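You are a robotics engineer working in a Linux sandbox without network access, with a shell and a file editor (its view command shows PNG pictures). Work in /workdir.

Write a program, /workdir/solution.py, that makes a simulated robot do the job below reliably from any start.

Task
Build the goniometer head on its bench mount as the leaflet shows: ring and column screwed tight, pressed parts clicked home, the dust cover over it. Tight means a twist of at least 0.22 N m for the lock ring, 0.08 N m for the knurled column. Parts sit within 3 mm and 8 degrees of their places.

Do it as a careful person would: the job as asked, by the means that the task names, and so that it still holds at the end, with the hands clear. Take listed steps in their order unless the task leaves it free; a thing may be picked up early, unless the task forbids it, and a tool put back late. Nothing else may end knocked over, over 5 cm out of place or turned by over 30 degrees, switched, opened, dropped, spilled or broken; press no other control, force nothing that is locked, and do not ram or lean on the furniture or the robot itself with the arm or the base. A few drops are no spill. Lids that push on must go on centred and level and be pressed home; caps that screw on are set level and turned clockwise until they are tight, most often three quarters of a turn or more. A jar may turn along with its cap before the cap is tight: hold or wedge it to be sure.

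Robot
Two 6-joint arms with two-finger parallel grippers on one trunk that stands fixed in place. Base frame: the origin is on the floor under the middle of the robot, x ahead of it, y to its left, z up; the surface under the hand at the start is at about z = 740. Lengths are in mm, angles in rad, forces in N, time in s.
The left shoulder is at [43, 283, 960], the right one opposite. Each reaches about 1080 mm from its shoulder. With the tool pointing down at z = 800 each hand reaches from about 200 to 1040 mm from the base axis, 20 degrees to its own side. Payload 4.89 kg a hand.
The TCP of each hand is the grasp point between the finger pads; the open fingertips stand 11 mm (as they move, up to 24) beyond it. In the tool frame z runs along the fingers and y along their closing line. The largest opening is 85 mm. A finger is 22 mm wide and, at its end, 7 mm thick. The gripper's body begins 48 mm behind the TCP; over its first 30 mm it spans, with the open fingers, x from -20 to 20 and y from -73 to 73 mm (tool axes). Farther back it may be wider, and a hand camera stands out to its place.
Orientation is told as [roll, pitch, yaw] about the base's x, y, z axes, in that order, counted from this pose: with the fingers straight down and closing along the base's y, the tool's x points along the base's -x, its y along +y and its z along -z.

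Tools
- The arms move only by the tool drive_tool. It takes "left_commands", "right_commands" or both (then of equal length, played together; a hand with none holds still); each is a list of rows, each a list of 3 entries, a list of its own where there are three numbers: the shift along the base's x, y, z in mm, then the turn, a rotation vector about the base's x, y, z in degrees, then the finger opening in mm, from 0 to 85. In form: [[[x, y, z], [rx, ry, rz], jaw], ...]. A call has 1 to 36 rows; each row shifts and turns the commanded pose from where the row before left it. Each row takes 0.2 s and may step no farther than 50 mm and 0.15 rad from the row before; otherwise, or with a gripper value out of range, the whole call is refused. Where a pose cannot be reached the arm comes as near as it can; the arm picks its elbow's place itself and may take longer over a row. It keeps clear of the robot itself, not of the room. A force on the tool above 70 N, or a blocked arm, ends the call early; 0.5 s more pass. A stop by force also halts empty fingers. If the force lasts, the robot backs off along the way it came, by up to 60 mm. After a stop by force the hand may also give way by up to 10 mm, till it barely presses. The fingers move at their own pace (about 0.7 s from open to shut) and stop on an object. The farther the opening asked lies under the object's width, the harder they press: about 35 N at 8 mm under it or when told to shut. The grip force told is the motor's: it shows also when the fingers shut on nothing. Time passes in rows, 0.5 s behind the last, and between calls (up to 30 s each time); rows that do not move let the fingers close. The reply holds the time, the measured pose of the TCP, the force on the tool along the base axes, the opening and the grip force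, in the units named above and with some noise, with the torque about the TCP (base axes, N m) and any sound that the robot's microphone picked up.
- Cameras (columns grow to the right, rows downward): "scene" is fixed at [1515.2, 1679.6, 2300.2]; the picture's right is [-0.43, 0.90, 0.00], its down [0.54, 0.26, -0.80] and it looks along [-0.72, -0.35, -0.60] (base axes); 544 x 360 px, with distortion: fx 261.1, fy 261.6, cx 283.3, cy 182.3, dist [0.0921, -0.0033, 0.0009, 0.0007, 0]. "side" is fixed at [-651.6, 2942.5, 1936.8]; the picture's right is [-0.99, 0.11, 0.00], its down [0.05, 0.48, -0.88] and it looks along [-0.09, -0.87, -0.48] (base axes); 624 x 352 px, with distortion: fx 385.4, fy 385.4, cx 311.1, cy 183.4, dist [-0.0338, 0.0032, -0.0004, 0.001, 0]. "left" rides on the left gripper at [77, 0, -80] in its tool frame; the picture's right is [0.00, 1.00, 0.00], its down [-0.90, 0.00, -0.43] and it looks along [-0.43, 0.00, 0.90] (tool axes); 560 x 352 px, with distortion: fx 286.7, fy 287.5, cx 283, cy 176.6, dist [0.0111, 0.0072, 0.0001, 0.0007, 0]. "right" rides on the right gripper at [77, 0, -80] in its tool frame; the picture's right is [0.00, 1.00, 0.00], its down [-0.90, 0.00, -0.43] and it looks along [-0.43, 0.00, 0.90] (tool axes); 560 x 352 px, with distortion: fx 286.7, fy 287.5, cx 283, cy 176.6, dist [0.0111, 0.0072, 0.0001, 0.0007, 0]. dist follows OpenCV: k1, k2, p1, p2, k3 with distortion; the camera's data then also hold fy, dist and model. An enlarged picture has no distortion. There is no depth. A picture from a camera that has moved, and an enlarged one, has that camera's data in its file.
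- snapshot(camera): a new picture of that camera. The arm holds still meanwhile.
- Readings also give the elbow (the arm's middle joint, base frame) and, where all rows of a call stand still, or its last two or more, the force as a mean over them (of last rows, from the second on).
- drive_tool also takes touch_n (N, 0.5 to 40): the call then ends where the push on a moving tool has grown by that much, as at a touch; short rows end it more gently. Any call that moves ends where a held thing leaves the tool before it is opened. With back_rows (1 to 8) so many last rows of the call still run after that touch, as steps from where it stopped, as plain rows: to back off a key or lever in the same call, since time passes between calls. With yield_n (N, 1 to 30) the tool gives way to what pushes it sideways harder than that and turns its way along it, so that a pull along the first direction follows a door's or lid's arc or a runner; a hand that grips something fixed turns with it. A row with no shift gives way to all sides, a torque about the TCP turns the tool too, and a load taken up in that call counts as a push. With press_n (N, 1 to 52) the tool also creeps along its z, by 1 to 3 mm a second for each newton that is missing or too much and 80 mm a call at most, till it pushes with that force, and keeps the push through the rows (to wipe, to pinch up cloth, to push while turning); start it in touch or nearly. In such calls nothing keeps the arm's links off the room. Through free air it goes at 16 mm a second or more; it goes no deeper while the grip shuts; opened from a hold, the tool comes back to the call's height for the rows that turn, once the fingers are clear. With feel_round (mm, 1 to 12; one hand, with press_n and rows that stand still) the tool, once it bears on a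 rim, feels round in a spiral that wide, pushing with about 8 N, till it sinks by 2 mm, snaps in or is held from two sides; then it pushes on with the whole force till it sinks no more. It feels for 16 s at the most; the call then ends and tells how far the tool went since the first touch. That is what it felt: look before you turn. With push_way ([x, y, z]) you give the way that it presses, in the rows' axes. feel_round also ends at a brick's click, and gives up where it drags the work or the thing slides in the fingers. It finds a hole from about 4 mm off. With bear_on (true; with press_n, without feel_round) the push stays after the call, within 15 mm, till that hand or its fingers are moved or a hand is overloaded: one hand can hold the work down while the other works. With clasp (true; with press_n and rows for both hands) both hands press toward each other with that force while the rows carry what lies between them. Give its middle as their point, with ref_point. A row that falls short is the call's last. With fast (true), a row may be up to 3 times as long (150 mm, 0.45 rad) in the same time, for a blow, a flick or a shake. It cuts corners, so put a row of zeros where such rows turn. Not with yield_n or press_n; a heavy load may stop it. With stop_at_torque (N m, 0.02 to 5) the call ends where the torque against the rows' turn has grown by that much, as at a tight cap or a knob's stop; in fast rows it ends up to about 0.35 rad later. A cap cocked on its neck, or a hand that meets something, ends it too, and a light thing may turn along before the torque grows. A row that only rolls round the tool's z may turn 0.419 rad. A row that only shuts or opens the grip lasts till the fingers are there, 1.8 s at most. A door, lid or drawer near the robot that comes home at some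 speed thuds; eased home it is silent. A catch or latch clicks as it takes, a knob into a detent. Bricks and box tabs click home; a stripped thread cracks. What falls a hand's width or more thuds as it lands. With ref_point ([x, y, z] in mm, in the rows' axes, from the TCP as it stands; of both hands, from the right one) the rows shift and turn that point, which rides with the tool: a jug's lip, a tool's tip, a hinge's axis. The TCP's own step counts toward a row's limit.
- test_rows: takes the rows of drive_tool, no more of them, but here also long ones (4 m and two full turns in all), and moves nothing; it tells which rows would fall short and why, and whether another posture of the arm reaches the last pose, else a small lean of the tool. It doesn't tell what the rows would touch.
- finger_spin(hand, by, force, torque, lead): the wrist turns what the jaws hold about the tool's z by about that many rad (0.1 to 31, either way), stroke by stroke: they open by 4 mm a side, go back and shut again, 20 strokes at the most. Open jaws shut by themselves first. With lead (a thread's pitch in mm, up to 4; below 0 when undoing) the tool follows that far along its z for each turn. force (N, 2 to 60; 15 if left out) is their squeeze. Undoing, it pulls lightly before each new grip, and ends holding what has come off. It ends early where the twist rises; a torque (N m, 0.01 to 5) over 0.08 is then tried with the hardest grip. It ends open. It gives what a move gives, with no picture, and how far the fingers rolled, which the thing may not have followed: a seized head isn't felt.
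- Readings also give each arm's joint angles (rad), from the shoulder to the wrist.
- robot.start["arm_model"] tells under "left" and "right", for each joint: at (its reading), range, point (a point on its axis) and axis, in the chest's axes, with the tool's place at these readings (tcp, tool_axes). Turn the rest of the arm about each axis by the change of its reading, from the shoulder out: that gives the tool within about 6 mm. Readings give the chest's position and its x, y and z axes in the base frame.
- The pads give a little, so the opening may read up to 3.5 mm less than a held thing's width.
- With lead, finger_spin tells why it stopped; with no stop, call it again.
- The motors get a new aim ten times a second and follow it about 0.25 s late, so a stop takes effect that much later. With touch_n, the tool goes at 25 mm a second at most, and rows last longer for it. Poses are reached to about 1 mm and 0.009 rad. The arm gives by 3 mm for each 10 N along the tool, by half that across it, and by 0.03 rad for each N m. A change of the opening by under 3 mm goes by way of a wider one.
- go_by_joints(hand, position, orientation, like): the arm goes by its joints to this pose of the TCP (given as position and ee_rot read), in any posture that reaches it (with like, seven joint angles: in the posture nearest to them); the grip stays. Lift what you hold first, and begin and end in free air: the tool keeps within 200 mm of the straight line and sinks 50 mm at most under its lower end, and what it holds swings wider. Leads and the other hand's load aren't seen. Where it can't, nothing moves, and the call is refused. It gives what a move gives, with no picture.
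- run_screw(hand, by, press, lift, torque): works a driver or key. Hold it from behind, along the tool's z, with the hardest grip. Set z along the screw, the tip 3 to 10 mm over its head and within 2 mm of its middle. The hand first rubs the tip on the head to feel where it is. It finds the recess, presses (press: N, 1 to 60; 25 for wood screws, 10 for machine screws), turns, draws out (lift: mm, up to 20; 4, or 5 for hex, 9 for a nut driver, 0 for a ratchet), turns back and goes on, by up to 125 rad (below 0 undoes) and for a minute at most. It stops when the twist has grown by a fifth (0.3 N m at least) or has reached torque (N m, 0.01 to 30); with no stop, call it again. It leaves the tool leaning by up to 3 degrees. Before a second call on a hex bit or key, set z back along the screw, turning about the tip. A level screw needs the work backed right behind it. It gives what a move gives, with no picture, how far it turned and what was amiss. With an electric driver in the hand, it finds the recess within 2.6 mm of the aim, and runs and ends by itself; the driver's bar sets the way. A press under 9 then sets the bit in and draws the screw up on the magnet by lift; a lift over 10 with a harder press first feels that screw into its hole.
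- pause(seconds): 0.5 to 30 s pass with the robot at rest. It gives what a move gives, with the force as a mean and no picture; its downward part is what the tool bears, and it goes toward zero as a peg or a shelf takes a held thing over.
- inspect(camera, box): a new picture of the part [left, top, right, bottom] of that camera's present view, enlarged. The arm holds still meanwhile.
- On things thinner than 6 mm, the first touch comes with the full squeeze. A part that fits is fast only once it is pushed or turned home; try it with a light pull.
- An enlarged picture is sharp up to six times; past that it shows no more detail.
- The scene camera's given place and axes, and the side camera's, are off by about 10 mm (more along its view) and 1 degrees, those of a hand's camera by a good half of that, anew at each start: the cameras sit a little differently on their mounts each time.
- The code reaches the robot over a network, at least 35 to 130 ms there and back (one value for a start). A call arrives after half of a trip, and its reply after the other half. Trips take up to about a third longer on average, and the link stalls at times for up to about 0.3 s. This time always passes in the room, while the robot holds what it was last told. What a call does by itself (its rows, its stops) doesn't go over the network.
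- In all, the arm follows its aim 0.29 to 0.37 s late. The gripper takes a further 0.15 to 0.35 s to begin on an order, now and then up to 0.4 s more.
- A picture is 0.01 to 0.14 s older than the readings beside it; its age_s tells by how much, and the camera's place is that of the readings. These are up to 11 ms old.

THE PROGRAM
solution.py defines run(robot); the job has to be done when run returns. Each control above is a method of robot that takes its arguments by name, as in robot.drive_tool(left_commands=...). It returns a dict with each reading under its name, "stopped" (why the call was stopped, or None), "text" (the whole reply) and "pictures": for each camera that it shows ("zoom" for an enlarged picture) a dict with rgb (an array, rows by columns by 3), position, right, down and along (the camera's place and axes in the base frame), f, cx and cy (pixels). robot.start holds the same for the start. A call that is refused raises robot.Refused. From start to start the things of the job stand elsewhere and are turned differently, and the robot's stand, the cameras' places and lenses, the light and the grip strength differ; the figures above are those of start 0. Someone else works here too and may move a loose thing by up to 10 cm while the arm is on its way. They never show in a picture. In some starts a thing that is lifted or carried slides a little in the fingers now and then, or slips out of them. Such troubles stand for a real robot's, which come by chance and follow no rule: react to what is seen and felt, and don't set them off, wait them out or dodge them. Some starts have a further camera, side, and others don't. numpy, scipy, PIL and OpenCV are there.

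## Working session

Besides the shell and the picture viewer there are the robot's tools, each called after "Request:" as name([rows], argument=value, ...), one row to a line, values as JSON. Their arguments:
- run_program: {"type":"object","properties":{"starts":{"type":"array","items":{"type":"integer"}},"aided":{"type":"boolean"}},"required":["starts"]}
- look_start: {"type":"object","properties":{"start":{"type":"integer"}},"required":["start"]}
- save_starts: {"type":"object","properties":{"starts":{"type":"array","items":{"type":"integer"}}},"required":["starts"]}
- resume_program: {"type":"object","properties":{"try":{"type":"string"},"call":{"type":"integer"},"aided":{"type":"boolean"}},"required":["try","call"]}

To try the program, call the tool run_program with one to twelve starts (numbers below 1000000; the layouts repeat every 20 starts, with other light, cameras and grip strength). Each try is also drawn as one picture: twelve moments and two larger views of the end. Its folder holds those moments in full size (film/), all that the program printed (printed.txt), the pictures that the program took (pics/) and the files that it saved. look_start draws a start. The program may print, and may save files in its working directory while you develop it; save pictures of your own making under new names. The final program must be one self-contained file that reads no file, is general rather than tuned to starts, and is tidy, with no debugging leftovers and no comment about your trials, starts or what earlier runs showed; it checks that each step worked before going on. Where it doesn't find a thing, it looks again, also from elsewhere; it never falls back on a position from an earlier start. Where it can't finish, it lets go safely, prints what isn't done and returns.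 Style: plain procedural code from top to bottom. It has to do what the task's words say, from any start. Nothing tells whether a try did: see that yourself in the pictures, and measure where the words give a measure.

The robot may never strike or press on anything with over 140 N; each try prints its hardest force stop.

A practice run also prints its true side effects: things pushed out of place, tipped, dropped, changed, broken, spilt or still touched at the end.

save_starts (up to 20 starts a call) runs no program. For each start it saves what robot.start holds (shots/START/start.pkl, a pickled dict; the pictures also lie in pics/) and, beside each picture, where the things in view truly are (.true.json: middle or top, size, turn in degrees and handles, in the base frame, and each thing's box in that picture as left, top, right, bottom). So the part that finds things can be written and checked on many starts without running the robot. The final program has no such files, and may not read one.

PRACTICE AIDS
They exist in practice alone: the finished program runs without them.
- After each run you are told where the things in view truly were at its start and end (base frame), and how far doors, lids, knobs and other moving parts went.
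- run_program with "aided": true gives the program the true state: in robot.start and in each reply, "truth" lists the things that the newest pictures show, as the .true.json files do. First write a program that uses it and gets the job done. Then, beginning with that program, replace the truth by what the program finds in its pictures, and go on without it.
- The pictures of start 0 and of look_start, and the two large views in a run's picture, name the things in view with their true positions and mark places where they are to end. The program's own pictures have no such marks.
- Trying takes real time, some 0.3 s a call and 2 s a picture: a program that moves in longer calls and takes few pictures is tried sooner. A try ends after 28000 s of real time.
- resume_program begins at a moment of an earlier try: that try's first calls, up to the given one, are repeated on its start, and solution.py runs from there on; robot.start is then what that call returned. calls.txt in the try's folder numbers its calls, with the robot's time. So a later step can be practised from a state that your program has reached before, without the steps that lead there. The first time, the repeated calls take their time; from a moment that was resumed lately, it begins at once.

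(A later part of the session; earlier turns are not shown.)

```bash
cd /workdir && ls && wc -l *.py && cat vis.py
```

```text
cal0.py
cal1.py
cal2.py
dims.py
e1.py
e2.py
lay.py
lib0.py
lib1.py
lib2.py
models.py
mont.py
pics
runs
short.sh
shots
solution.py
start0
v
vis.py
   17 cal0.py
   25 cal1.py
   19 cal2.py
   37 dims.py
   88 e1.py
   36 e2.py
   10 lay.py
   40 lib0.py
   60 lib1.py
   73 lib2.py
   23 models.py
   17 mont.py
  169 solution.py
  198 vis.py
  812 total
import numpy as np, cv2, json, glob, math
from scipy.spatial import ConvexHull
from scipy.spatial.transform import Rotation as Rot
np.set_printoptions(precision=2,suppress=True,linewidth=200)

def frame(p=(0,0,0), R=None, yaw=0.0):
    T = np.eye(4); T[:3,3] = p
    T[:3,:3] = Rot.from_euler('z', yaw, degrees=True).as_matrix() if R is None else R
    return T
def twist(v): return frame(v[:3], Rot.from_rotvec(v[3:]).as_matrix())
def put(T, P): return np.asarray(P) @ T[:3,:3].T + T[:3,3]
inv = np.linalg.inv

def load(f, D=np.eye(4)):
    j = json.load(open(f[:-4]+'.json')); rgb = cv2.imread(f)[:,:,::-1].copy()
    R = Rot.from_matrix(np.array([j['right'], j['down'], j['along']]).T).as_matrix()
    return dict(rgb=rgb, given=frame(j['position'], R), T=frame(j['position'], R)@D, f=j['f'], c=np.array([j['cx']-0.5, j['cy']-0.5]))
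def project(view, P):
    q = put(inv(view['T']), P)
    return view['c'] + view['f']*q[...,:2]/q[...,2:]
def rays(view, uv):
    uv=np.asarray(uv,float)
    d=np.concatenate([(uv-view['c'])/view['f'], np.ones(uv.shape[:-1]+(1,))],-1)
    return d@view['T'][:3,:3].T
def on_plane(view, uv, z):
    d=rays(view,uv); o=view['T'][:3,3]
    return o+d*((z-o[2])/d[...,2:])
def rectify(view, T, z, half, scale=12):
    n=int(2*half*scale); g=(np.arange(n)+0.5)/scale-half
    X,Y=np.meshgrid(g,-g); uv=project(view,put(T,np.dstack([X,Y,0*X+z]))).astype(np.float32)
    return cv2.remap(view['rgb'],uv[...,0],uv[...,1],cv2.INTER_CUBIC)
def gradients(view):
    if 'gx' not in view:
        g = cv2.GaussianBlur(view['rgb'].astype(np.float32),(0,0),0.8)
        level = 8*(cv2.GaussianBlur(g,(0,0),6)+20)
        view['gx']=cv2.Sobel(g,-1,1,0)/level; view['gy']=cv2.Sobel(g,-1,0,1)/level
    return view['gx'],view['gy']
def search(view, uv, n, reach):
    gx,gy=gradients(view)
    k=np.arange(-math.ceil(reach)-1,math.ceil(reach)+2)
    t=np.c_[-n[:,1],n[:,0]]
    a=0;b=0
    for s in (-2,0,2):
        m=(uv[:,None]+k[None,:,None]*n[:,None]+s*t[:,None]).astype(np.float32)
        X=cv2.remap(gx,m[...,0],m[...,1],cv2.INTER_LINEAR); Y=cv2.remap(gy,m[...,0],m[...,1],cv2.INTER_LINEAR)
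        a=a+(X*n[:,None,:1]+Y*n[:,None,1:])/3; b=b+(X*t[:,None,:1]+Y*t[:,None,1:])/3
    s=np.maximum(np.linalg.norm(a,axis=2)-np.linalg.norm(b,axis=2),0)
    peak=(s[:,1:-1]>=s[:,:-2])&(s[:,1:-1]>s[:,2:])
    w=np.sqrt(s[:,1:-1])*peak*np.exp(-0.5*(k[1:-1]/(0.8*reach))**2)
    i=w.argmax(1)+1; r=np.arange(len(uv))
    l,m,h=s[r,i-1],s[r,i],s[r,i+1]
    return k[i]+np.clip(0.5*(l-h)/np.minimum(l-2*m+h,-1e-9),-.5,.5), m*(w.max(1)>0)
def mkview(pic, D=np.eye(4)):
    R = Rot.from_matrix(np.array([pic['right'], pic['down'], pic['along']]).T).as_matrix()
    G=frame(pic['position'], R)
    return dict(rgb=pic['rgb'], given=G, T=G@D, f=pic['f'], c=np.array([pic['cx']-0.5, pic['cy']-0.5]))
def ortho(view, T, box, scale=14, gamma=0.7, grid=5):
    """rectify onto the plane z=0 of T with a mm grid; box = x0,x1,y0,y1"""
    x0,x1,y0,y1=box
    X,Y=np.meshgrid(x0+(np.arange(int((x1-x0)*scale))+0.5)/scale, y1-(np.arange(int((y1-y0)*scale))+0.5)/scale)
    uv=project(view,put(T,np.dstack([X,Y,0*X]))).astype(np.float32)
    m=cv2.remap(view['rgb'],uv[...,0],uv[...,1],cv2.INTER_CUBIC)[:,:,::-1]
    m=(255*(m/255.)**gamma).astype(np.uint8).copy(); o=m.copy()
    for k in range(int(math.ceil(x0/grid))*grid,int(x1)+1,grid):
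        u=int((k-x0)*scale); cv2.line(o,(u,0),(u,9999),(0,0,255),1); cv2.putText(m,str(k),(u+1,10),0,0.35,(255,0,0),1); cv2.putText(o,str(k),(u+1,10),0,0.35,(255,0,0),1)
    for k in range(int(math.ceil(y0/grid))*grid,int(y1)+1,grid):
        u=int((y1-k)*scale); cv2.line(o,(0,u),(9999,u),(0,0,255),1); cv2.putText(m,str(k),(1,u-1),0,0.35,(255,0,0),1); cv2.putText(o,str(k),(1,u-1),0,0.35,(255,0,0),1)
    return cv2.addWeighted(m,0.65,o,0.35,0)

def lathe(*profile, x=0.0, y=0.0): return ('round', np.array(profile,float), np.array([x,y,0.0]))
def hull(pts): return ('flat', np.array(pts,float), None)
def box(x0,x1,y0,y1,z0,z1): return hull([(x,y,z) for x in (x0,x1) for y in (y0,y1) for z in (z0,z1)])
def circle(r,z,x=0.0,y=0.0): return ('mark', np.array([(r,z)],float), np.array([x,y,0.0]))
def line(a,b): return ('line', np.array([a,b],float), None)
def build(*pieces, step=1.0):
    P,D,G,hulls,cones,names=[],[],[],[],[],[]
    def add_line(a,b):
        n=max(2,int(np.linalg.norm(b-a)/step)); s=(np.arange(n)+0.5)/n
        P.append(a+s[:,None]*(b-a)); D.append(np.tile((b-a)/np.linalg.norm(b-a),(n,1))); G.append(np.full(n,len(names))); names.append(('L',a,b))
    for kind,data,at in pieces:
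        if kind in ('round','mark'):
            for r,z in data:
                n=max(16,int(2*np.pi*r/step)); a=np.arange(n)*2*np.pi/n
                P.append(at+np.c_[r*np.cos(a),r*np.sin(a),0*a+z]); D.append(np.c_[-np.sin(a),np.cos(a),0*a]); G.append(np.full(n,len(names))); names.append(('C',at,r,z))
            a=np.arange(24)*np.pi/12
            for (r0,z0),(r1,z1) in zip(data,data[1:]):
                if z1>z0:
                    cones.append((at,r0,z0,r1,z1))
                    eq=ConvexHull(np.vstack([at+np.c_[r*np.cos(a),r*np.sin(a),0*a+z] for r,z in ((r0,z0),(r1,z1))])).equations
                    hulls.append(np.unique(eq.round(5),axis=0))
        elif kind=='line': add_line(*data)
        else:
            h=ConvexHull(data); hulls.append(np.unique(h.equations.round(5),axis=0))
            for i,(tri,near) in enumerate(zip(h.simplices,h.neighbors)):
                for k,j in enumerate(near):
                    if j>i and h.equations[i,:3]@h.equations[j,:3]<0.995: add_line(*data[np.delete(tri,k)])
    return dict(P=np.vstack(P),D=np.vstack(D),G=np.concatenate(G),hulls=hulls,cones=cones,names=names,step=step)
def hidden(hulls,P,eye,shrink=0.03):
    out=np.zeros(len(P),bool); d=eye-P
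    for eq in hulls:
        a=P@eq[:,:3].T+eq[:,3]+shrink; b=d@eq[:,:3].T
        t=-a/np.where(np.abs(b)<1e-9,1e-9,b)
        out|=np.where(b<0,t,0).max(1).clip(0)<np.where(b>=0,t,1).min(1)
    return out
def outline(model,eye):
    P,D,G=[model['P']],[model['D']],[model['G']]
    for i,(at,r0,z0,r1,z1) in enumerate(model['cones']):
        e=eye-at; c=(r0+(r1-r0)/(z1-z0)*(e[2]-z0))/max(np.hypot(e[0],e[1]),1e-6)
        if abs(c)<0.9 and z1-z0>1.5:
            n=max(2,int((z1-z0)/model['step'])); s=((np.arange(n)+0.5)/n)[:,None]
            for a in np.arctan2(e[1],e[0])+np.array([-1,1])*np.arccos(c):
                p,q=at+[r0*np.cos(a),r0*np.sin(a),z0],at+[r1*np.cos(a),r1*np.sin(a),z1]
                P.append(p+s*(q-p)); D.append(np.tile((q-p)/np.linalg.norm(q-p),(n,1))); G.append(np.full(n,1000+i))
    P,D,G=np.vstack(P),np.vstack(D),np.concatenate(G)
    ok=~hidden(model['hulls'],P,eye)
    return P[ok],D[ok],G[ok]
def measure(model,T,view,reach):
    """edge offsets (mm) with the world direction that each one measures"""
    eye=view['T'][:3,3]
    P,D,G=outline(model,put(inv(T),eye)); W=put(T,P); D=D@T[:3,:3].T
    uv=project(view,W); h,w=view['rgb'].shape[:2]
    N=np.cross(D,W-eye); size=np.linalg.norm(N,axis=1); dist=np.linalg.norm(W-eye,axis=1)
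    ok=(uv>3).all(1)&(uv<(w-4,h-4)).all(1)&(size>0.25*dist)
    for hulls,B in view.get('blockers',()): ok&=~hidden(hulls,put(inv(B),W),put(inv(B),eye))
    W,uv,G,N=W[ok],uv[ok],G[ok],N[ok]/size[ok,None]
    if len(W)<5: return np.zeros((0,3)),np.zeros((0,3)),np.zeros(0),np.zeros(0),np.zeros(0,int)
    n=(N@view['T'][:3,:3])[:,:2]; k=np.linalg.norm(n,axis=1); n=n/k[:,None]
    mm=put(inv(view['T']),W)[:,2]/view['f']*k
    off,s=search(view,uv,n,max(1.5,reach/np.median(mm)))
    return W,N,off*mm,s,G
def fit(model,T,views,reaches=(3,2,1.2,0.8,0.5,0.35,0.35),slack=(20,20,20,1,1,1),centre=None):
    T0=T.copy(); stiff=0.3/np.array(slack,float)
    for reach in reaches:
        W,N,e,s,G=(np.concatenate(a) for a in zip(*[measure(model,T,v,reach) for v in views]))
        if len(W)<10: return T,0.0
        c=put(T,model['P'].mean(0)); J=np.c_[N,np.cross(W-c,N)]
        gone=np.r_[c-put(T0,model['P'].mean(0)),Rot.from_matrix(T[:3,:3]@T0[:3,:3].T).as_rotvec()]
        x=np.zeros(6)
        for k in range(5):
            w=np.minimum(s/0.03,1)/(1+((e-J@x)/(reach*(0.6 if k==0 else 0.3)))**2)
            x=np.linalg.solve(J.T@(J*w[:,None])+np.diag(stiff**2),J.T@(w*e)-stiff**2*gone)
        T=frame(c)@twist(x)@frame(-c)@T
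    return T,float(np.mean(np.minimum(s/0.03,1)*np.exp(-0.5*((e-J@x)/(0.5*reach))**2)))
def draw(model,T,view,k=2,gamma=0.7,flip=True):
    m=cv2.resize((255*(view['rgb'][:,:,::-1]/255.)**gamma).astype(np.uint8),None,fx=k,fy=k,interpolation=cv2.INTER_CUBIC)
    W,N,e,s,G=measure(model,T,view,0.35)
    for (u,v),g in zip(project(view,W),s):
        cv2.circle(m,(int((u+0.5)*k*16-8),int((v+0.5)*k*16-8)),16,(0,255,0) if g>0.015 else (255,0,255),-1,cv2.LINE_AA,4)
    return m[::-1,::-1].copy() if flip else m
def report(model,pairs,reach=0.6):
    acc={}
    for T,view in pairs:
        W,N,e,s,G=measure(model,T,view,reach); P=put(inv(T),W); N=N@T[:3,:3]
        for g in np.unique(G):
            k=G==g; acc.setdefault(g,[]).append(np.c_[P[k],N[k],e[k],s[k]])
    for g in sorted(acc):
        A=np.vstack(acc[g]); P,N,e,s=A[:,:3],A[:,3:6],A[:,6],A[:,7]
        nm=model['names'][g] if g<1000 else ('S',)+model['cones'][g-1000]
        if nm[0]=='L': J=N
        else:
            r=P-nm[1]; r[:,2]=0; r/=np.linalg.norm(r,axis=1)[:,None]; J=np.c_[(N*r).sum(1),N[:,2]]
        x=np.zeros(J.shape[1])
        for k in range(8):
            w=np.minimum(s/0.03,1)/(1+((e-J@x)/0.12)**2)
            x=np.linalg.solve(J.T@(J*w[:,None])+0.2*np.eye(len(x)),J.T@(w*e))
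        if len(e)>12: print(' ',*nm,'n',len(e),'s %.3f'%np.median(s),'good %.2f'%w.mean(),'d',x)
def response(view, mm, dist):
    """edge strength for 12 directions on a copy with mm per pixel at that distance"""
    k=round(min(1.0,dist/view['f']/mm),2)
    if ('resp',k) not in view:
        small=dict(rgb=cv2.resize(view['rgb'],None,fx=k,fy=k,interpolation=cv2.INTER_AREA))
        gx,gy=gradients(small); out=[]
        for a in np.arange(12)*np.pi/12:
            s=np.linalg.norm(gx*np.cos(a)+gy*np.sin(a),axis=2)-1.5*np.linalg.norm(gy*np.cos(a)-gx*np.sin(a),axis=2)
            s=np.maximum(s-0.004,0); s=(s/(s+0.03)).astype(np.float32)
            out.append(cv2.GaussianBlur(s,(0,0),0.8)-0.7*cv2.GaussianBlur(s,(0,0),5))
        view['resp',k]=np.array(out)
    return view['resp',k],k
def locate(model,poses,view,radius,keep=3,mm=0.5):
    eye=view['T'][:3,3]; found=[]
    c0=put(poses[0],model['P'].mean(0)); dist=put(inv(view['T']),c0)[2]
    R,k=response(view,mm,dist); r=int(radius*view['f']*k/dist)+1
    pad=r+2; R=np.pad(R,((0,0),(pad,pad),(pad,pad)))
    for T in poses:
        P,D,G=outline(model,put(inv(T),eye)); W=put(T,P); D=D@T[:3,:3].T
        pick=np.linspace(0,len(W)-1,min(len(W),220)).astype(int); W,D=W[pick],D[pick]
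        for hulls,B in view.get('blockers',()):
            ok=~hidden(hulls,put(inv(B),W),put(inv(B),eye)); W,D=W[ok],D[ok]
        n=np.cross(D,W-eye)@view['T'][:3,:3]
        b=np.round(np.arctan2(n[:,1],n[:,0])*12/np.pi).astype(int)%12
        uv=np.round((project(view,W)+0.5)*k-0.5).astype(int)+pad
        total=np.zeros((2*r+1,2*r+1),np.float32)
        for (u,v),j in zip(uv,b):
            if r<=u<R.shape[2]-r and r<=v<R.shape[1]-r: total+=R[j,v-r:v+r+1,u-r:u+r+1]
        v,u=np.unravel_index(total.argmax(),total.shape)
        c=put(T,model['P'].mean(0))
        found.append((total[v,u]/max(len(W),1),frame(on_plane(view,project(view,c)+np.array([u-r,v-r])/k,c[2])-c)@T))
    return sorted(found,key=lambda f:-f[0])[:keep]
```

```bash
cd /workdir && cat models.py && cat lib1.py && cat lib2.py
```

```text
from vis import *
def turn(pieces):
    out=[]
    for kind,data,at in pieces:
        if kind in ('flat','line'): out.append((kind,np.c_[data[:,1],-data[:,0],data[:,2]],at))
        else: out.append((kind,data,np.array([at[1],-at[0],0])))
    return out
def bed(z):
    rail=hull([(x,s*w,z+h) for s in (-1,1) for x,w,h in ((15,5,0),(15,7.5,5),(-10,5,0),(-10,7.5,5),(-15,3,0),(-15,4.5,3))])
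    return [box(15,20,-15,15,z,z+7),rail,circle(2.1,z,x=-21.5)]
def feet(a,b):
    return [hull([(x,s*y,z) for x in (-15,15) for y,z in ((5.2,0),(7.8,5.2),(w,0),(w,5.2))]) for s,w in ((1,a),(-1,b))]
M={}
M['mount']=build(lathe((55,0),(55,11.2),(54.2,12),(35.2,12),(35.2,18.4),(34,20),(17.9,20),(17.9,31.6),(4,32),(4,37),(3,38)),lathe((1.4,32),(1.4,35),(0.9,35.6),x=12))
M['base']=build(lathe((18,0),(18,6),(13,6),(13,23),(12,24),(4,24),(4,29),(3,30)),lathe((1.4,24),(1.4,27),(0.9,27.6),x=9.3))
M['ring']=build(lathe((25,0),(25,16.3),(24.3,17)),circle(13.6,17),circle(25,12),circle(18.5,0))
M['rail']=build(*turn([box(-30,20,-15,15,0,7)]+bed(7)),circle(1.8,7,x=9.3),circle(4.2,0),circle(1.8,0,x=9.3),circle(2.1,0,y=21.5))
M['lower']=build(box(-30,20,-15,15,5.2,12),*bed(12),*turn(feet(20,30)))
M['upper']=build(box(-15,15,-15,15,5.2,12),*feet(15,15),lathe((2.9,12),(2.9,19.3),(2.2,20)))
M['pin']=build(lathe((1.4,0),(2,0.7),(2,6),(5,6),(6,7),(6,29),(5,30)),step=0.7)
M['column']=build(lathe((6.5,0),(6.5,13),(10.8,13),(10.8,23.2),(10,24),(3,24),(3,29.2),(2.2,30)),circle(3.5,0),circle(6.5,9),step=0.7)
M['cup']=build(lathe((8.3,0),(9,0.7),(9,13.3),(8.3,14)),circle(9,6),circle(9,10),circle(6.5,14),circle(3.6,0),step=0.7)
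M['sample']=build(lathe((5.3,0),(6,0.7),(6,11),(5,12),(0.5,12),(0.5,21)),step=0.7)
import numpy as np, cv2, math, pickle, time
from scipy.spatial.transform import Rotation as Rot
np.set_printoptions(precision=2,suppress=True,linewidth=200)
R0 = np.diag([-1.0, 1.0, -1.0])
S = {}; AIM={}; JAW={'left':85,'right':85}; LOG=[]
inv=np.linalg.inv
_LOG=open('log.txt','w')
def print(*a): _LOG.write(' '.join(map(str,a))+'\n'); _LOG.flush()
def frame(p=(0,0,0), R=None, yaw=0.0):
    T = np.eye(4); T[:3,3] = p
    T[:3,:3] = Rot.from_euler('z', yaw, degrees=True).as_matrix() if R is None else R
    return T
def put(T, P): return np.asarray(P) @ T[:3,:3].T + T[:3,3]
def tool(p,yaw=0,pitch=0,roll=0): return frame(p,Rot.from_euler('xyz',[roll,pitch,yaw],degrees=True).as_matrix()@R0)
CAM=frame((77,0,-80),np.array([[0,1,0],[-0.9028,0,-0.43],[-0.43,0,0.9028]]).T)
def upd(r):
    S.update({k: v for k, v in r.items() if k not in ('pictures',)})
    return r
def pose(h): return frame(S[h+'_position'], Rot.from_euler('xyz', S[h+'_ee_rot']).as_matrix()@R0)
def begin(robot):
    S['robot']=robot; upd(robot.start)
    for h in JAW: AIM[h]=pose(h); JAW[h]=S[h+'_opening'] if S[h+'_opening']<85 else 85
def drive(h,rows,**kw):
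    return upd(S['robot'].drive_tool(**{h+'_commands': [[list(map(float,a)),list(map(float,b)),float(c)] for a,b,c in rows]}, **kw))
Z=[0,0,0]
def move(h, T, jaw=None, step=45, settle=0, again=True, **kw):
    if jaw is not None: JAW[h]=jaw
    d=T[:3,3]-AIM[h][:3,3]; rv=Rot.from_matrix(T[:3,:3]@AIM[h][:3,:3].T).as_rotvec()
    n = max(1, int(math.ceil(max(np.linalg.norm(d)/step, np.linalg.norm(rv)/0.14))))
    rows = [[d/n, np.degrees(rv/n), JAW[h]]]*n+[[Z,Z,JAW[h]]]*settle
    while rows:
        r = drive(h,rows[:36],**kw); rows = rows[36:]
        if r['stopped'] or 'out of reach' in r['text']: break
    AIM[h]=T.copy()
    if r['stopped'] or 'out of reach' in r['text']:
        if 'touch_n' not in kw: print('  short',h,r['stopped'],pose(h)[:3,3],T[:3,3])
        AIM[h]=pose(h)
    elif settle>=3 and again and np.linalg.norm(pose(h)[:3,3]-T[:3,3])>1.8:
        AIM[h]=pose(h); return move(h,T,settle=settle,again=False)
    return r
def home_in(h,T,tol=0.4):
    for i in range(6):
        e=T[:3,3]-pose(h)[:3,3]
        if np.hypot(e[0],e[1])<tol: break
        drive(h,[[e*[0.8,0.8,0],Z,JAW[h]]]+[[Z,Z,JAW[h]]]*2); AIM[h][:2,3]+=e[:2]*0.8
    print('   home_in',i,T[:3,3]-pose(h)[:3,3])
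def shift(h,d,**kw): return move(h,frame(d)@AIM[h],**kw)
def grip(h,jaw):
    JAW[h]=jaw; return drive(h,[[Z,Z,jaw]])
def aim(P, yaw, pitch, dist):
    T=tool(Z,yaw,pitch); T[:3,3]=np.array(P,float)-put(T@CAM,[0,0,dist]); return T
def zoom(h, P, w=94, tag=''):
    q=put(inv(pose(h)@CAM),P); u,v=q[:2]/q[2]*287+[283,176]; hh=w*350/560
    u=np.clip(u,w/2,560-w/2); v=np.clip(v,hh/2,352-hh/2)
    r = upd(S['robot'].inspect(camera=h, box=[int(u-w/2), int(v-hh/2), int(u+w/2), int(v+hh/2)]))
    LOG.append(dict(tag=tag,hand=h,pic=r['pictures']['zoom'],left=pose('left'),right=pose('right'),joints=S[h+'_joint angles'],open=(S['left_opening'],S['right_opening'])))
    return r['pictures']['zoom']
def show(tag,h):
    print(tag,h,S['clock'],S[h+'_position'],S[h+'_ee_rot'],'F',S[h+'_contact_force'],'M',S[h+'_moment'],'op',S[h+'_opening'],S[h+'_grip_force'],'|',' '.join(l for l in S['text'].split('\n') if not l.startswith(('left_','right_','clock','chest','left joints','right joints'))))
def save(): pickle.dump(LOG,open('log.pkl','wb'))
def tip(w): return np.interp(w,[0,12,20,30,40,50,60,85],[23.9,24.3,24.1,23.5,22.3,20.7,18.8,10.8])
NAME={'base':'head base','ring':'lock ring','rail':'rail plate','lower':'lower slide','upper':'upper slide','pin':'stop pin','column':'knurled column','cup':'pin cup','sample':'orange sample pin','cover':'dust cover','mount':'bench mount'}
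OFF={'rail':(0,5),'lower':(-5,0)}
def truth(n,k=0):
    t=[t for t in S['truth'] if t['name']==NAME[n]][k]; o=OFF.get(n,(0,0))
    return frame((*t['centre'][:2],t['foot_top_z'][0]),yaw=t['yaw']+90)@frame((-o[0],-o[1],0))
def tell(cam='scene',names=None):
    upd(S['robot'].snapshot(camera=cam))
    for t in S['truth']:
        if names is None or t['name'] in [NAME[n] for n in names]: print('    T',t['name'],t['centre'],t['foot_top_z'],'yaw',t['yaw'],'tilt',t['tilt'],{k:v for k,v in t.items() if k not in('name','centre','foot_top_z','yaw','tilt','size','box')})
def park(h):
    s=1 if h=='left' else -1
    p=AIM[h][:3,3].copy(); p[2]=max(p[2],1000); move(h,frame(p,AIM[h][:3,:3])); move(h,tool((450,s*380,1050)))
def yaw_of(T): return np.degrees(np.arctan2(T[1,0],T[0,0]))
def pick(h,T,w,at,yaw,extra=14):
    G=T@tool((at[0],at[1],at[2]+tip(w)),yaw)
    up=G.copy(); up[2,3]=990
    move(h,up,jaw=w+extra); move(h,frame((0,0,30))@G); move(h,G,step=10,settle=3)
    P=pose(h)
    grip(h,max(0,w-9)); show('grip',h)
    H=inv(P)@T; nominal=inv(G)@T; H[1,3]=nominal[1,3]; H[:3,:3]=nominal[:3,:3]
    shift(h,(0,0,20),step=10); move(h,up)
    return H
def over(h,H,T,dz,settle=3):
    G=T@inv(H); up=G.copy(); up[2,3]=990
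    move(h,up); move(h,frame((0,0,dz+20))@G); move(h,frame((0,0,dz))@G,step=10,settle=settle); home_in(h,frame((0,0,dz))@G)
def part(h,H,T0): 
    T=inv(T0)@pose(h)@H; return np.r_[T[:3,3],np.degrees(Rot.from_matrix(T[:3,:3]).as_rotvec())]
def brief(tag,h,H,T0):
    print(tag,'t%.1f'%S['clock'],part(h,H,T0),'F',S[h+'_contact_force'],'M',S[h+'_moment'],'op',S[h+'_opening'],S[h+'_grip_force'],'|',' '.join(l for l in S['text'].split('\n') if not l.startswith(('left_','right_','clock','chest','left joints','right joints'))))
def step(h,d,n=1,hold=3,**kw):
    r=drive(h,[[np.array(d)/n,Z,JAW[h]]]*n+[[Z,Z,JAW[h]]]*hold,**kw)
    AIM[h]=frame(d)@AIM[h]
    if r['stopped']: AIM[h]=pose(h)
def down(h,H,T,lim=30,dz=1.0,n=30):
    for i in range(n):
        step(h,(0,0,-dz)); brief(' dn',h,H,T)
        if S[h+'_contact_force'][2]>lim or S['stopped']: break
def release(h,w,extra=10):
    AIM[h]=pose(h) if False else AIM[h]
    grip(h,w+extra); shift(h,(0,0,30),step=10)
    p=AIM[h][:3,3].copy(); p[2]=990; move(h,frame(p,AIM[h][:3,:3]))
def fetch(h,n,w,at,yaw,k=0,round_=False,extra=14,squeeze=12):
    for i in range(3):
        tell(names=[]); 
        if not any(t['name']==NAME[n] for t in S['truth']): tell(h,names=[])
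        T=truth(n,k)
        if round_: T=frame(T[:3,3])
        y=yaw
        if not round_ and abs((yaw_of(T)+y+180)%360-180)>90:
            if n=='upper': T=T@frame(yaw=180)
            else: y=yaw+180
        G=T@tool((at[0],at[1],at[2]+tip(w)),y)
        up=G.copy(); up[2,3]=990
        move(h,up,jaw=w+extra); move(h,frame((0,0,30))@G); move(h,G,step=10,settle=3)
        P=pose(h)
        grip(h,max(0,w-squeeze)); show('grip '+n,h)
        H=inv(P)@T; nominal=inv(G)@T; H[1,3]=nominal[1,3]; H[:3,:3]=nominal[:3,:3]
        shift(h,(0,0,20),step=10); move(h,up,step=30,settle=2)
        if S[h+'_grip_force']>3: return H
        print('LOST',n)
def turn(h,deg,n=1,hold=3,dz=0,**kw):
    r=drive(h,[[[0,0,dz/n],[0,0,deg/n],JAW[h]]]*n+[[Z,Z,JAW[h]]]*hold,**kw)
    AIM[h][:3,:3]=frame(yaw=deg)[:3,:3]@AIM[h][:3,:3]; AIM[h][2,3]+=dz
    if r['stopped']: AIM[h]=pose(h)
def press(h,H,T,n,rows=8,**kw):
    drive(h,[[Z,Z,JAW[h]]]*rows,press_n=n,**kw); brief(' press%g'%n,h,H,T); AIM[h]=pose(h)
def pull(h,H,T,n=4):
    for i in range(n):
        step(h,(0,0,1.5)); brief(' up',h,H,T)
    for i in range(n+4):
        step(h,(0,0,-1.5)); brief(' dn',h,H,T)
        if S[h+'_contact_force'][2]>4: break
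```

```bash
cd /workdir && cat e1.py e2.py lay.py mont.py short.sh; ls runs; ls v | head -50; cat cal2.py
```

```text
def touch(h,H,T,dz,f=3):
    move(h,frame((0,0,dz-(pose(h)@H)[2,3]+T[2,3]))@AIM[h],step=2,touch_n=f); brief(' touch',h,H,T)
def mountframe(n='mount'):
    tell(names=[n]); T=truth(n); T[2,3]=748; return T
def unload(h,H,T):
    for i in range(4):
        F=np.array(S[h+'_contact_force'])
        if np.linalg.norm(F)<3: break
        step(h,F*[0.15,0.15,0.45]); brief(' unload',h,H,T)
def roll(h,a,per,jaw,dz=0,**kw):
    n=max(1,int(math.ceil(abs(a)/per))); j=S[h+'_joint angles'][6]
    r=drive(h,[[[0,0,dz/n],[0,0,-np.degrees(a/n)],jaw]]*n,**kw); JAW[h]=jaw
    return S[h+'_joint angles'][6]-j
def spin(h,H,T,w,n,stop,fast,name):
    total=0
    for k in range(n):
        grip(h,w+7); roll(h,-2.9-S[h+'_joint angles'][6],0.41,w+7); grip(h,0); brief(' regrip',h,H,T)
        a=min(5.8,max(0,fast-total))
        if a>0.1: total+=roll(h,a,0.41,0,dz=-a/6.28,stop_at_torque=stop); brief(' fast %.2f'%total,h,H,T)
        if a<5.7 and not S['stopped']: total+=roll(h,min(3.5,5.8-a),0.1,0,stop_at_torque=stop); brief(' slow %.2f'%total,h,H,T)
        st=S['stopped']; tell(names=[name])
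        if st: break
    AIM[h]=pose(h)
def run(robot):
    begin(robot); park('right'); h='left'
    H=fetch(h,'base',26,(0,0,8),90,squeeze=26)
    T=mountframe()@frame((0,0,32))
    over(h,H,T,9); brief('over',h,H,T); touch(h,H,T,-1); press(h,H,T,12); unload(h,H,T)
    release(h,26); tell(names=['base'])
    H=fetch(h,'ring',50,(0,0,5),0,round_=True,squeeze=50)
    T=mountframe()@frame((0,0,26))
    over(h,H,T,38); move(h,frame((0,0,-29))@AIM[h],step=8); touch(h,H,T,0); step(h,(0,0,-1))
    spin(h,H,T,50,8,0.12,23,'ring')
    for i in range(14):
        turn(h,-2,hold=1); m=[]
        for j in range(3): drive(h,[[Z,Z,0]]); m.append(S[h+'_moment'][2])
        print('  tight',part(h,H,T)[5],m)
    tell(names=['ring','mount'])
    release(h,50,12)
    H=fetch(h,'rail',30,(0,0,1),90,squeeze=30)
    T=mountframe('base')@frame((0,0,56))
    over(h,H,T,9); touch(h,H,T,-1); press(h,H,T,18); unload(h,H,T)
    release(h,30); tell(names=['rail'])
    H=fetch(h,'lower',50,(-5,0,2.5),90,squeeze=50)
    T=mountframe('base')@frame((0,0,63),yaw=yaw_of(truth('rail'))-yaw_of(truth('base')))
    over(h,H,T@frame((0,33,0)),3); touch(h,H,T@frame((0,33,0)),-2,2); step(h,(0,0,0.3)); brief('on',h,H,T)
    move(h,frame(-T[:3,1]*36)@AIM[h],step=4,touch_n=6); brief('in',h,H,T); unload(h,H,T)
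    release(h,50); tell(names=['lower'])
    H=fetch(h,'pin',12,(5,0,19),0,k=0,round_=True,squeeze=12)
    T=mountframe('base')@frame(yaw=yaw_of(truth('rail'))-yaw_of(truth('base')))@frame((0,21.5,57),yaw=90)
    over(h,H,T,9); brief('over',h,H,T); zoom(h,T[:3,3],140); touch(h,H,T,-1); press(h,H,T,14); unload(h,H,T)
    release(h,12,8); tell(names=['pin','lower'])
    H=fetch(h,'upper',30,(-11,0,2.5),0,squeeze=30)
    T=mountframe('base')@frame((0,0,75),yaw=yaw_of(truth('rail'))-yaw_of(truth('base')))
    over(h,H,T@frame((-33,0,0)),3); zoom(h,T[:3,3],200); touch(h,H,T@frame((-33,0,0)),-2,2); step(h,(0,0,0.3)); brief('on',h,H,T)
    move(h,frame(T[:3,0]*25)@AIM[h],step=4,touch_n=6); brief('in',h,H,T)
    grip(h,36); step(h,-T[:3,0]*8); grip(h,0); H=H@frame((8,0,0))
    move(h,frame(T[:3,0]*11)@AIM[h],step=2,touch_n=6); brief('in',h,H,T); unload(h,H,T); zoom(h,T[:3,3],200)
    release(h,30,6); tell(names=['upper','pin'])
    k=[i for i,t in enumerate(t for t in S['truth'] if t['name']=='stop pin') if t['centre'][2]<790][0]
    H=fetch(h,'pin',12,(-5,0,19),0,k=k,round_=True,squeeze=12)
    T=mountframe('base')@frame(yaw=yaw_of(truth('rail'))-yaw_of(truth('base')))@frame((-21.5,0,69))
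    over(h,H,T,9); brief('over',h,H,T); zoom(h,T[:3,3],140); touch(h,H,T,-1); press(h,H,T,14,feel_round=3); unload(h,H,T)
    release(h,12,8); tell(names=['pin','upper'])
    park(h); h='right'
    H=fetch(h,'column',22,(0,0,14),0,round_=True,squeeze=22)
    T=mountframe('upper')@frame((0,0,87)); T=frame(T[:3,3])
    over(h,H,T,11); brief('over',h,H,T); touch(h,H,T,0); down(h,H,T,3); zoom(h,T[:3,3],140)
    spin(h,H,T,22,12,0.06,100,'column')
    for i in range(14):
        turn(h,-3,hold=1); m=[]
        for j in range(3): drive(h,[[Z,Z,0]]); m.append(S[h+'_moment'][2])
        print('  tight',part(h,H,T)[5],m,S['text'].split('\n')[-1][:40] if 'heard' in S['text'] else '')
        if i%4==1: tell(names=['column','rail'])
    AIM[h]=pose(h); release(h,22,10)
    H=fetch(h,'cup',18,(0,0,2),0,round_=True,squeeze=18)
    T=mountframe('column')@frame((0,0,111)); T=frame(T[:3,3])
    over(h,H,T,9); brief('over',h,H,T); touch(h,H,T,-1); down(h,H,T,18); zoom(h,T[:3,3],140); unload(h,H,T)
    release(h,18,8); tell(names=['cup']); zoom(h,T[:3,3],94)
    H=fetch(h,'sample',12,(0,0,6),0,round_=True,squeeze=12)
    T=mountframe('cup')@frame((0,0,125)); T=frame(T[:3,3])
    over(h,H,T,3); brief('over',h,H,T); zoom(h,T[:3,3],140); touch(h,H,T,-6); down(h,H,T,12); zoom(h,T[:3,3],140); unload(h,H,T)
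    step(h,(0,0,1.5)); brief('up',h,H,T); step(h,(0,0,1.5)); brief('up',h,H,T); step(h,(0,0,-3)); brief('dn',h,H,T)
    release(h,12,8); tell(names=['sample','cup']); zoom(h,T[:3,3],94)
    for y,p in ((0,0),(0,-30),(90,0),(-90,0)): move(h,aim(T[:3,3]-[0,0,40],y,p,260),settle=3,jaw=85); zoom(h,T[:3,3]-[0,0,40],200,'all')
    print(robot.test_rows(right_commands=[[[400,0,0],Z,50],[[0,400,0],Z,50]]))
    print(robot.test_rows(right_commands=[[[0,0,10],Z,50]]))
    save()
TR={}
def note():
    for t in S['truth']:
        if 'centre' in t and 'size' in t: TR[(t['name'],)+tuple(round(c/15) for c in t['centre'][:2]) if t['name']=='stop pin' else t['name']]=t
def shot(h,box,tag):
    r=upd(S['robot'].inspect(camera=h,box=box)); note()
    LOG.append(dict(tag=tag,hand=h,box=box,pic=r['pictures']['zoom'],left=pose('left'),right=pose('right')))
def both(L,R):
    rows={}
    n=max(int(math.ceil(np.linalg.norm(T[:3,3]-AIM[h][:3,3])/45)) for h,T in (('left',L),('right',R)))+1
    for h,T in (('left',L),('right',R)):
        rows[h+'_commands']=[[list((T[:3,3]-AIM[h][:3,3])/n),Z,85]]*n+[[Z,Z,85]]*3; AIM[h]=T
    upd(S['robot'].drive_tool(**rows))
def run(robot):
    begin(robot); note()
    for x in (687,437):
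        both(tool((x,190,1060)),tool((x,-210,1060)))
        for h in ('left','right'):
            for v in (0,115):
                for u in (99,283): shot(h,[u,v,u+184,v+115],'survey')
    m=np.array(TR['bench mount']['centre'],float); m[2]=780
    for h,o,s in (('left','right',1),('right','left',-1)):
        move(o,tool((430,-s*400,1080)))
        for T,w in ((tool((m[0]+77,m[1],1030)),190),(aim(m,0,-30,240),240),(tool(m+[0,0,70],60*s),280),(tool(m+[0,0,50],-30*s),300),(tool(m+[0,0,50],-120*s),300),(tool(m+[0,-77*s,200],-90*s),220)):
            move(h,T,settle=3); zoom(h,m-[0,0,10],w,'calib')
        move(h,tool((m[0],m[1],1030)))
        cover=np.array(TR['dust cover']['centre'])
        things=[t for t in TR.values() if t['name'] in NAME.values() and t['name']!='bench mount' and (t['centre'][1]>0)==(s>0)]
        for t in sorted(things,key=lambda t:t['centre'][0]):
            c=np.array(t['centre'],float); w=260 if 'cover' in t['name'] else 120 if max(t['size'])>32 else 94
            move(h,tool((min(c[0]+50,830),c[1],1040)),settle=3); zoom(h,c,w,('A',t))
            move(h,tool((c[0]-50,c[1]-s*90,1040)),settle=3); zoom(h,c,w,('B',t))
            if np.hypot(*(c-cover)[:2])>160 and c[0]<m[0]+170:
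                move(h,tool((c[0],c[1],1000)));move(h,tool((c[0],c[1],c[2]+75)),settle=3); zoom(h,c,int(w*1.6),('C',t)); move(h,tool((c[0],c[1],1040)))
    LOG.append(dict(tag='truth',truth=list(TR.values())))
    save()
import json,glob,sys
def truth(k):
    T={}
    for f in sorted(glob.glob(f'shots/{k}/pics/*.true.json')):
        j=json.load(open(f)); j=j if isinstance(j,list) else j.get('things',j)
        for t in j: T[(t['name'],tuple(t['centre']))]=t
    return list(T.values())
if __name__=='__main__':
    for k in range(20):
        print(k,' '.join('%s(%d,%d,%d%s%s)'%(t['name'].split()[-1][:4] if 'slide' not in t['name'] and 'sample' not in t['name'] else t['name'][:3],*t['centre'][:2],t['foot_top_z'][0],',y%d'%t['yaw'] if t['name'] in('head base','rail plate','lower slide','upper slide') else '',',T%d'%t['tilt'] if t.get('tilt') else '') for t in sorted(truth(k),key=lambda t:t['name']) if 'board' not in t['name'] and 'leaflet' not in t['name']))
import cv2, numpy as np, glob, sys
def mont(fs, out, cols=3, flip=False, scale=1.0, label=True, gamma=1.0):
    ims=[]
    for f in fs:
        m=cv2.imread(f) if isinstance(f,str) else f
        if gamma!=1: m=(255*(m/255.)**gamma).astype(np.uint8)
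        if flip: m=m[::-1,::-1].copy()
        m=cv2.resize(m,(int(560*scale),int(350*scale)),interpolation=cv2.INTER_AREA if scale<1 else cv2.INTER_CUBIC)
        if label and isinstance(f,str): cv2.putText(m,f.split('/')[-1][:-4][:28],(3,14),0,0.45,(0,0,255),1)
        ims.append(m)
    while len(ims)%cols: ims.append(np.zeros_like(ims[0]))
    cv2.imwrite(out,np.vstack([np.hstack(ims[i:i+cols]) for i in range(0,len(ims),cols)]))
if __name__=='__main__':
    fs=sorted(glob.glob(sys.argv[1]))
    a,b=int(sys.argv[2]),int(sys.argv[3])
    kw=eval('dict(%s)'%(sys.argv[5] if len(sys.argv)>5 else ''))
    mont(fs[a:b],sys.argv[4],**kw)
#!/bin/bash
sed -e 's/stopped in row [0-9]* ([a-z]* hand): //; s/the force on the tool changed by as much as was asked.*/TOUCH/; s/; the commanded pose.*//; s/  */ /g; s/, / /g' "$@" | grep -v 'short left TOUCH\|short right TOUCH\|T bench' | cut -c1-210
002_start1
003_start1
004_start0
005_start11
006_start0
006_start1
006_start11
007_start16
007_start8
008_start19
009_start19
010_start19
011_start39
011_start59
011_start79
012_start39
012_start59
012_start79
013_start100
013_start101
013_start103
013_start104
013_start106
013_start107
013_start109
013_start114
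013_start115
013_start116
013_start117
013_start118
a.png
b.png
c.png
m0.png
m1.png
m2.png
m3.png
from vis import *
import pickle
MOUNT=build(lathe((55,0),(55,11.3),(54.3,12),(35.2,12),(35.2,18.8),(34,20),(17.85,20),(17.85,31.6),(4,32),(4,37),(3,38)),lathe((1.45,32),(1.45,35.2),(0.9,35.9),x=12))
L=pickle.load(open('runs/007_start16/log.pkl','rb'))
M0=frame((620,-30,748)); ims=[]
Ls=[l for l in L if l['hand']=='right']
for i in (7,14):
    vs=[mkview(Ls[2*i]['pic']),mkview(Ls[2*i+1]['pic'])]
    T,s=fit(MOUNT,M0,vs[:1],(10,7,5,3,2,1.2,0.8))
    T,s=fit(MOUNT,T,vs,(1.2,0.8,0.5,0.35,0.35))
    ims.append(np.hstack([draw(MOUNT,T,v,k=1.6) for v in vs]))
for i in range(20):
    vs=[mkview(Ls[2*i]['pic']),mkview(Ls[2*i+1]['pic'])]
    T,s=fit(MOUNT,M0,vs[:1],(10,7,5,3,2,1.2,0.8))
    o=[]
    for v in vs:
        T2,s=fit(MOUNT,T,[v],(1.2,0.8,0.5,0.35,0.35,0.25,0.25)); o.append(np.r_[put(inv(v['T'])@T2,(0,0,28)),np.degrees(T2[:2,2]),s,v['f']])
    print(i,*o)
cv2.imwrite('v/a.png',np.vstack(ims))
```

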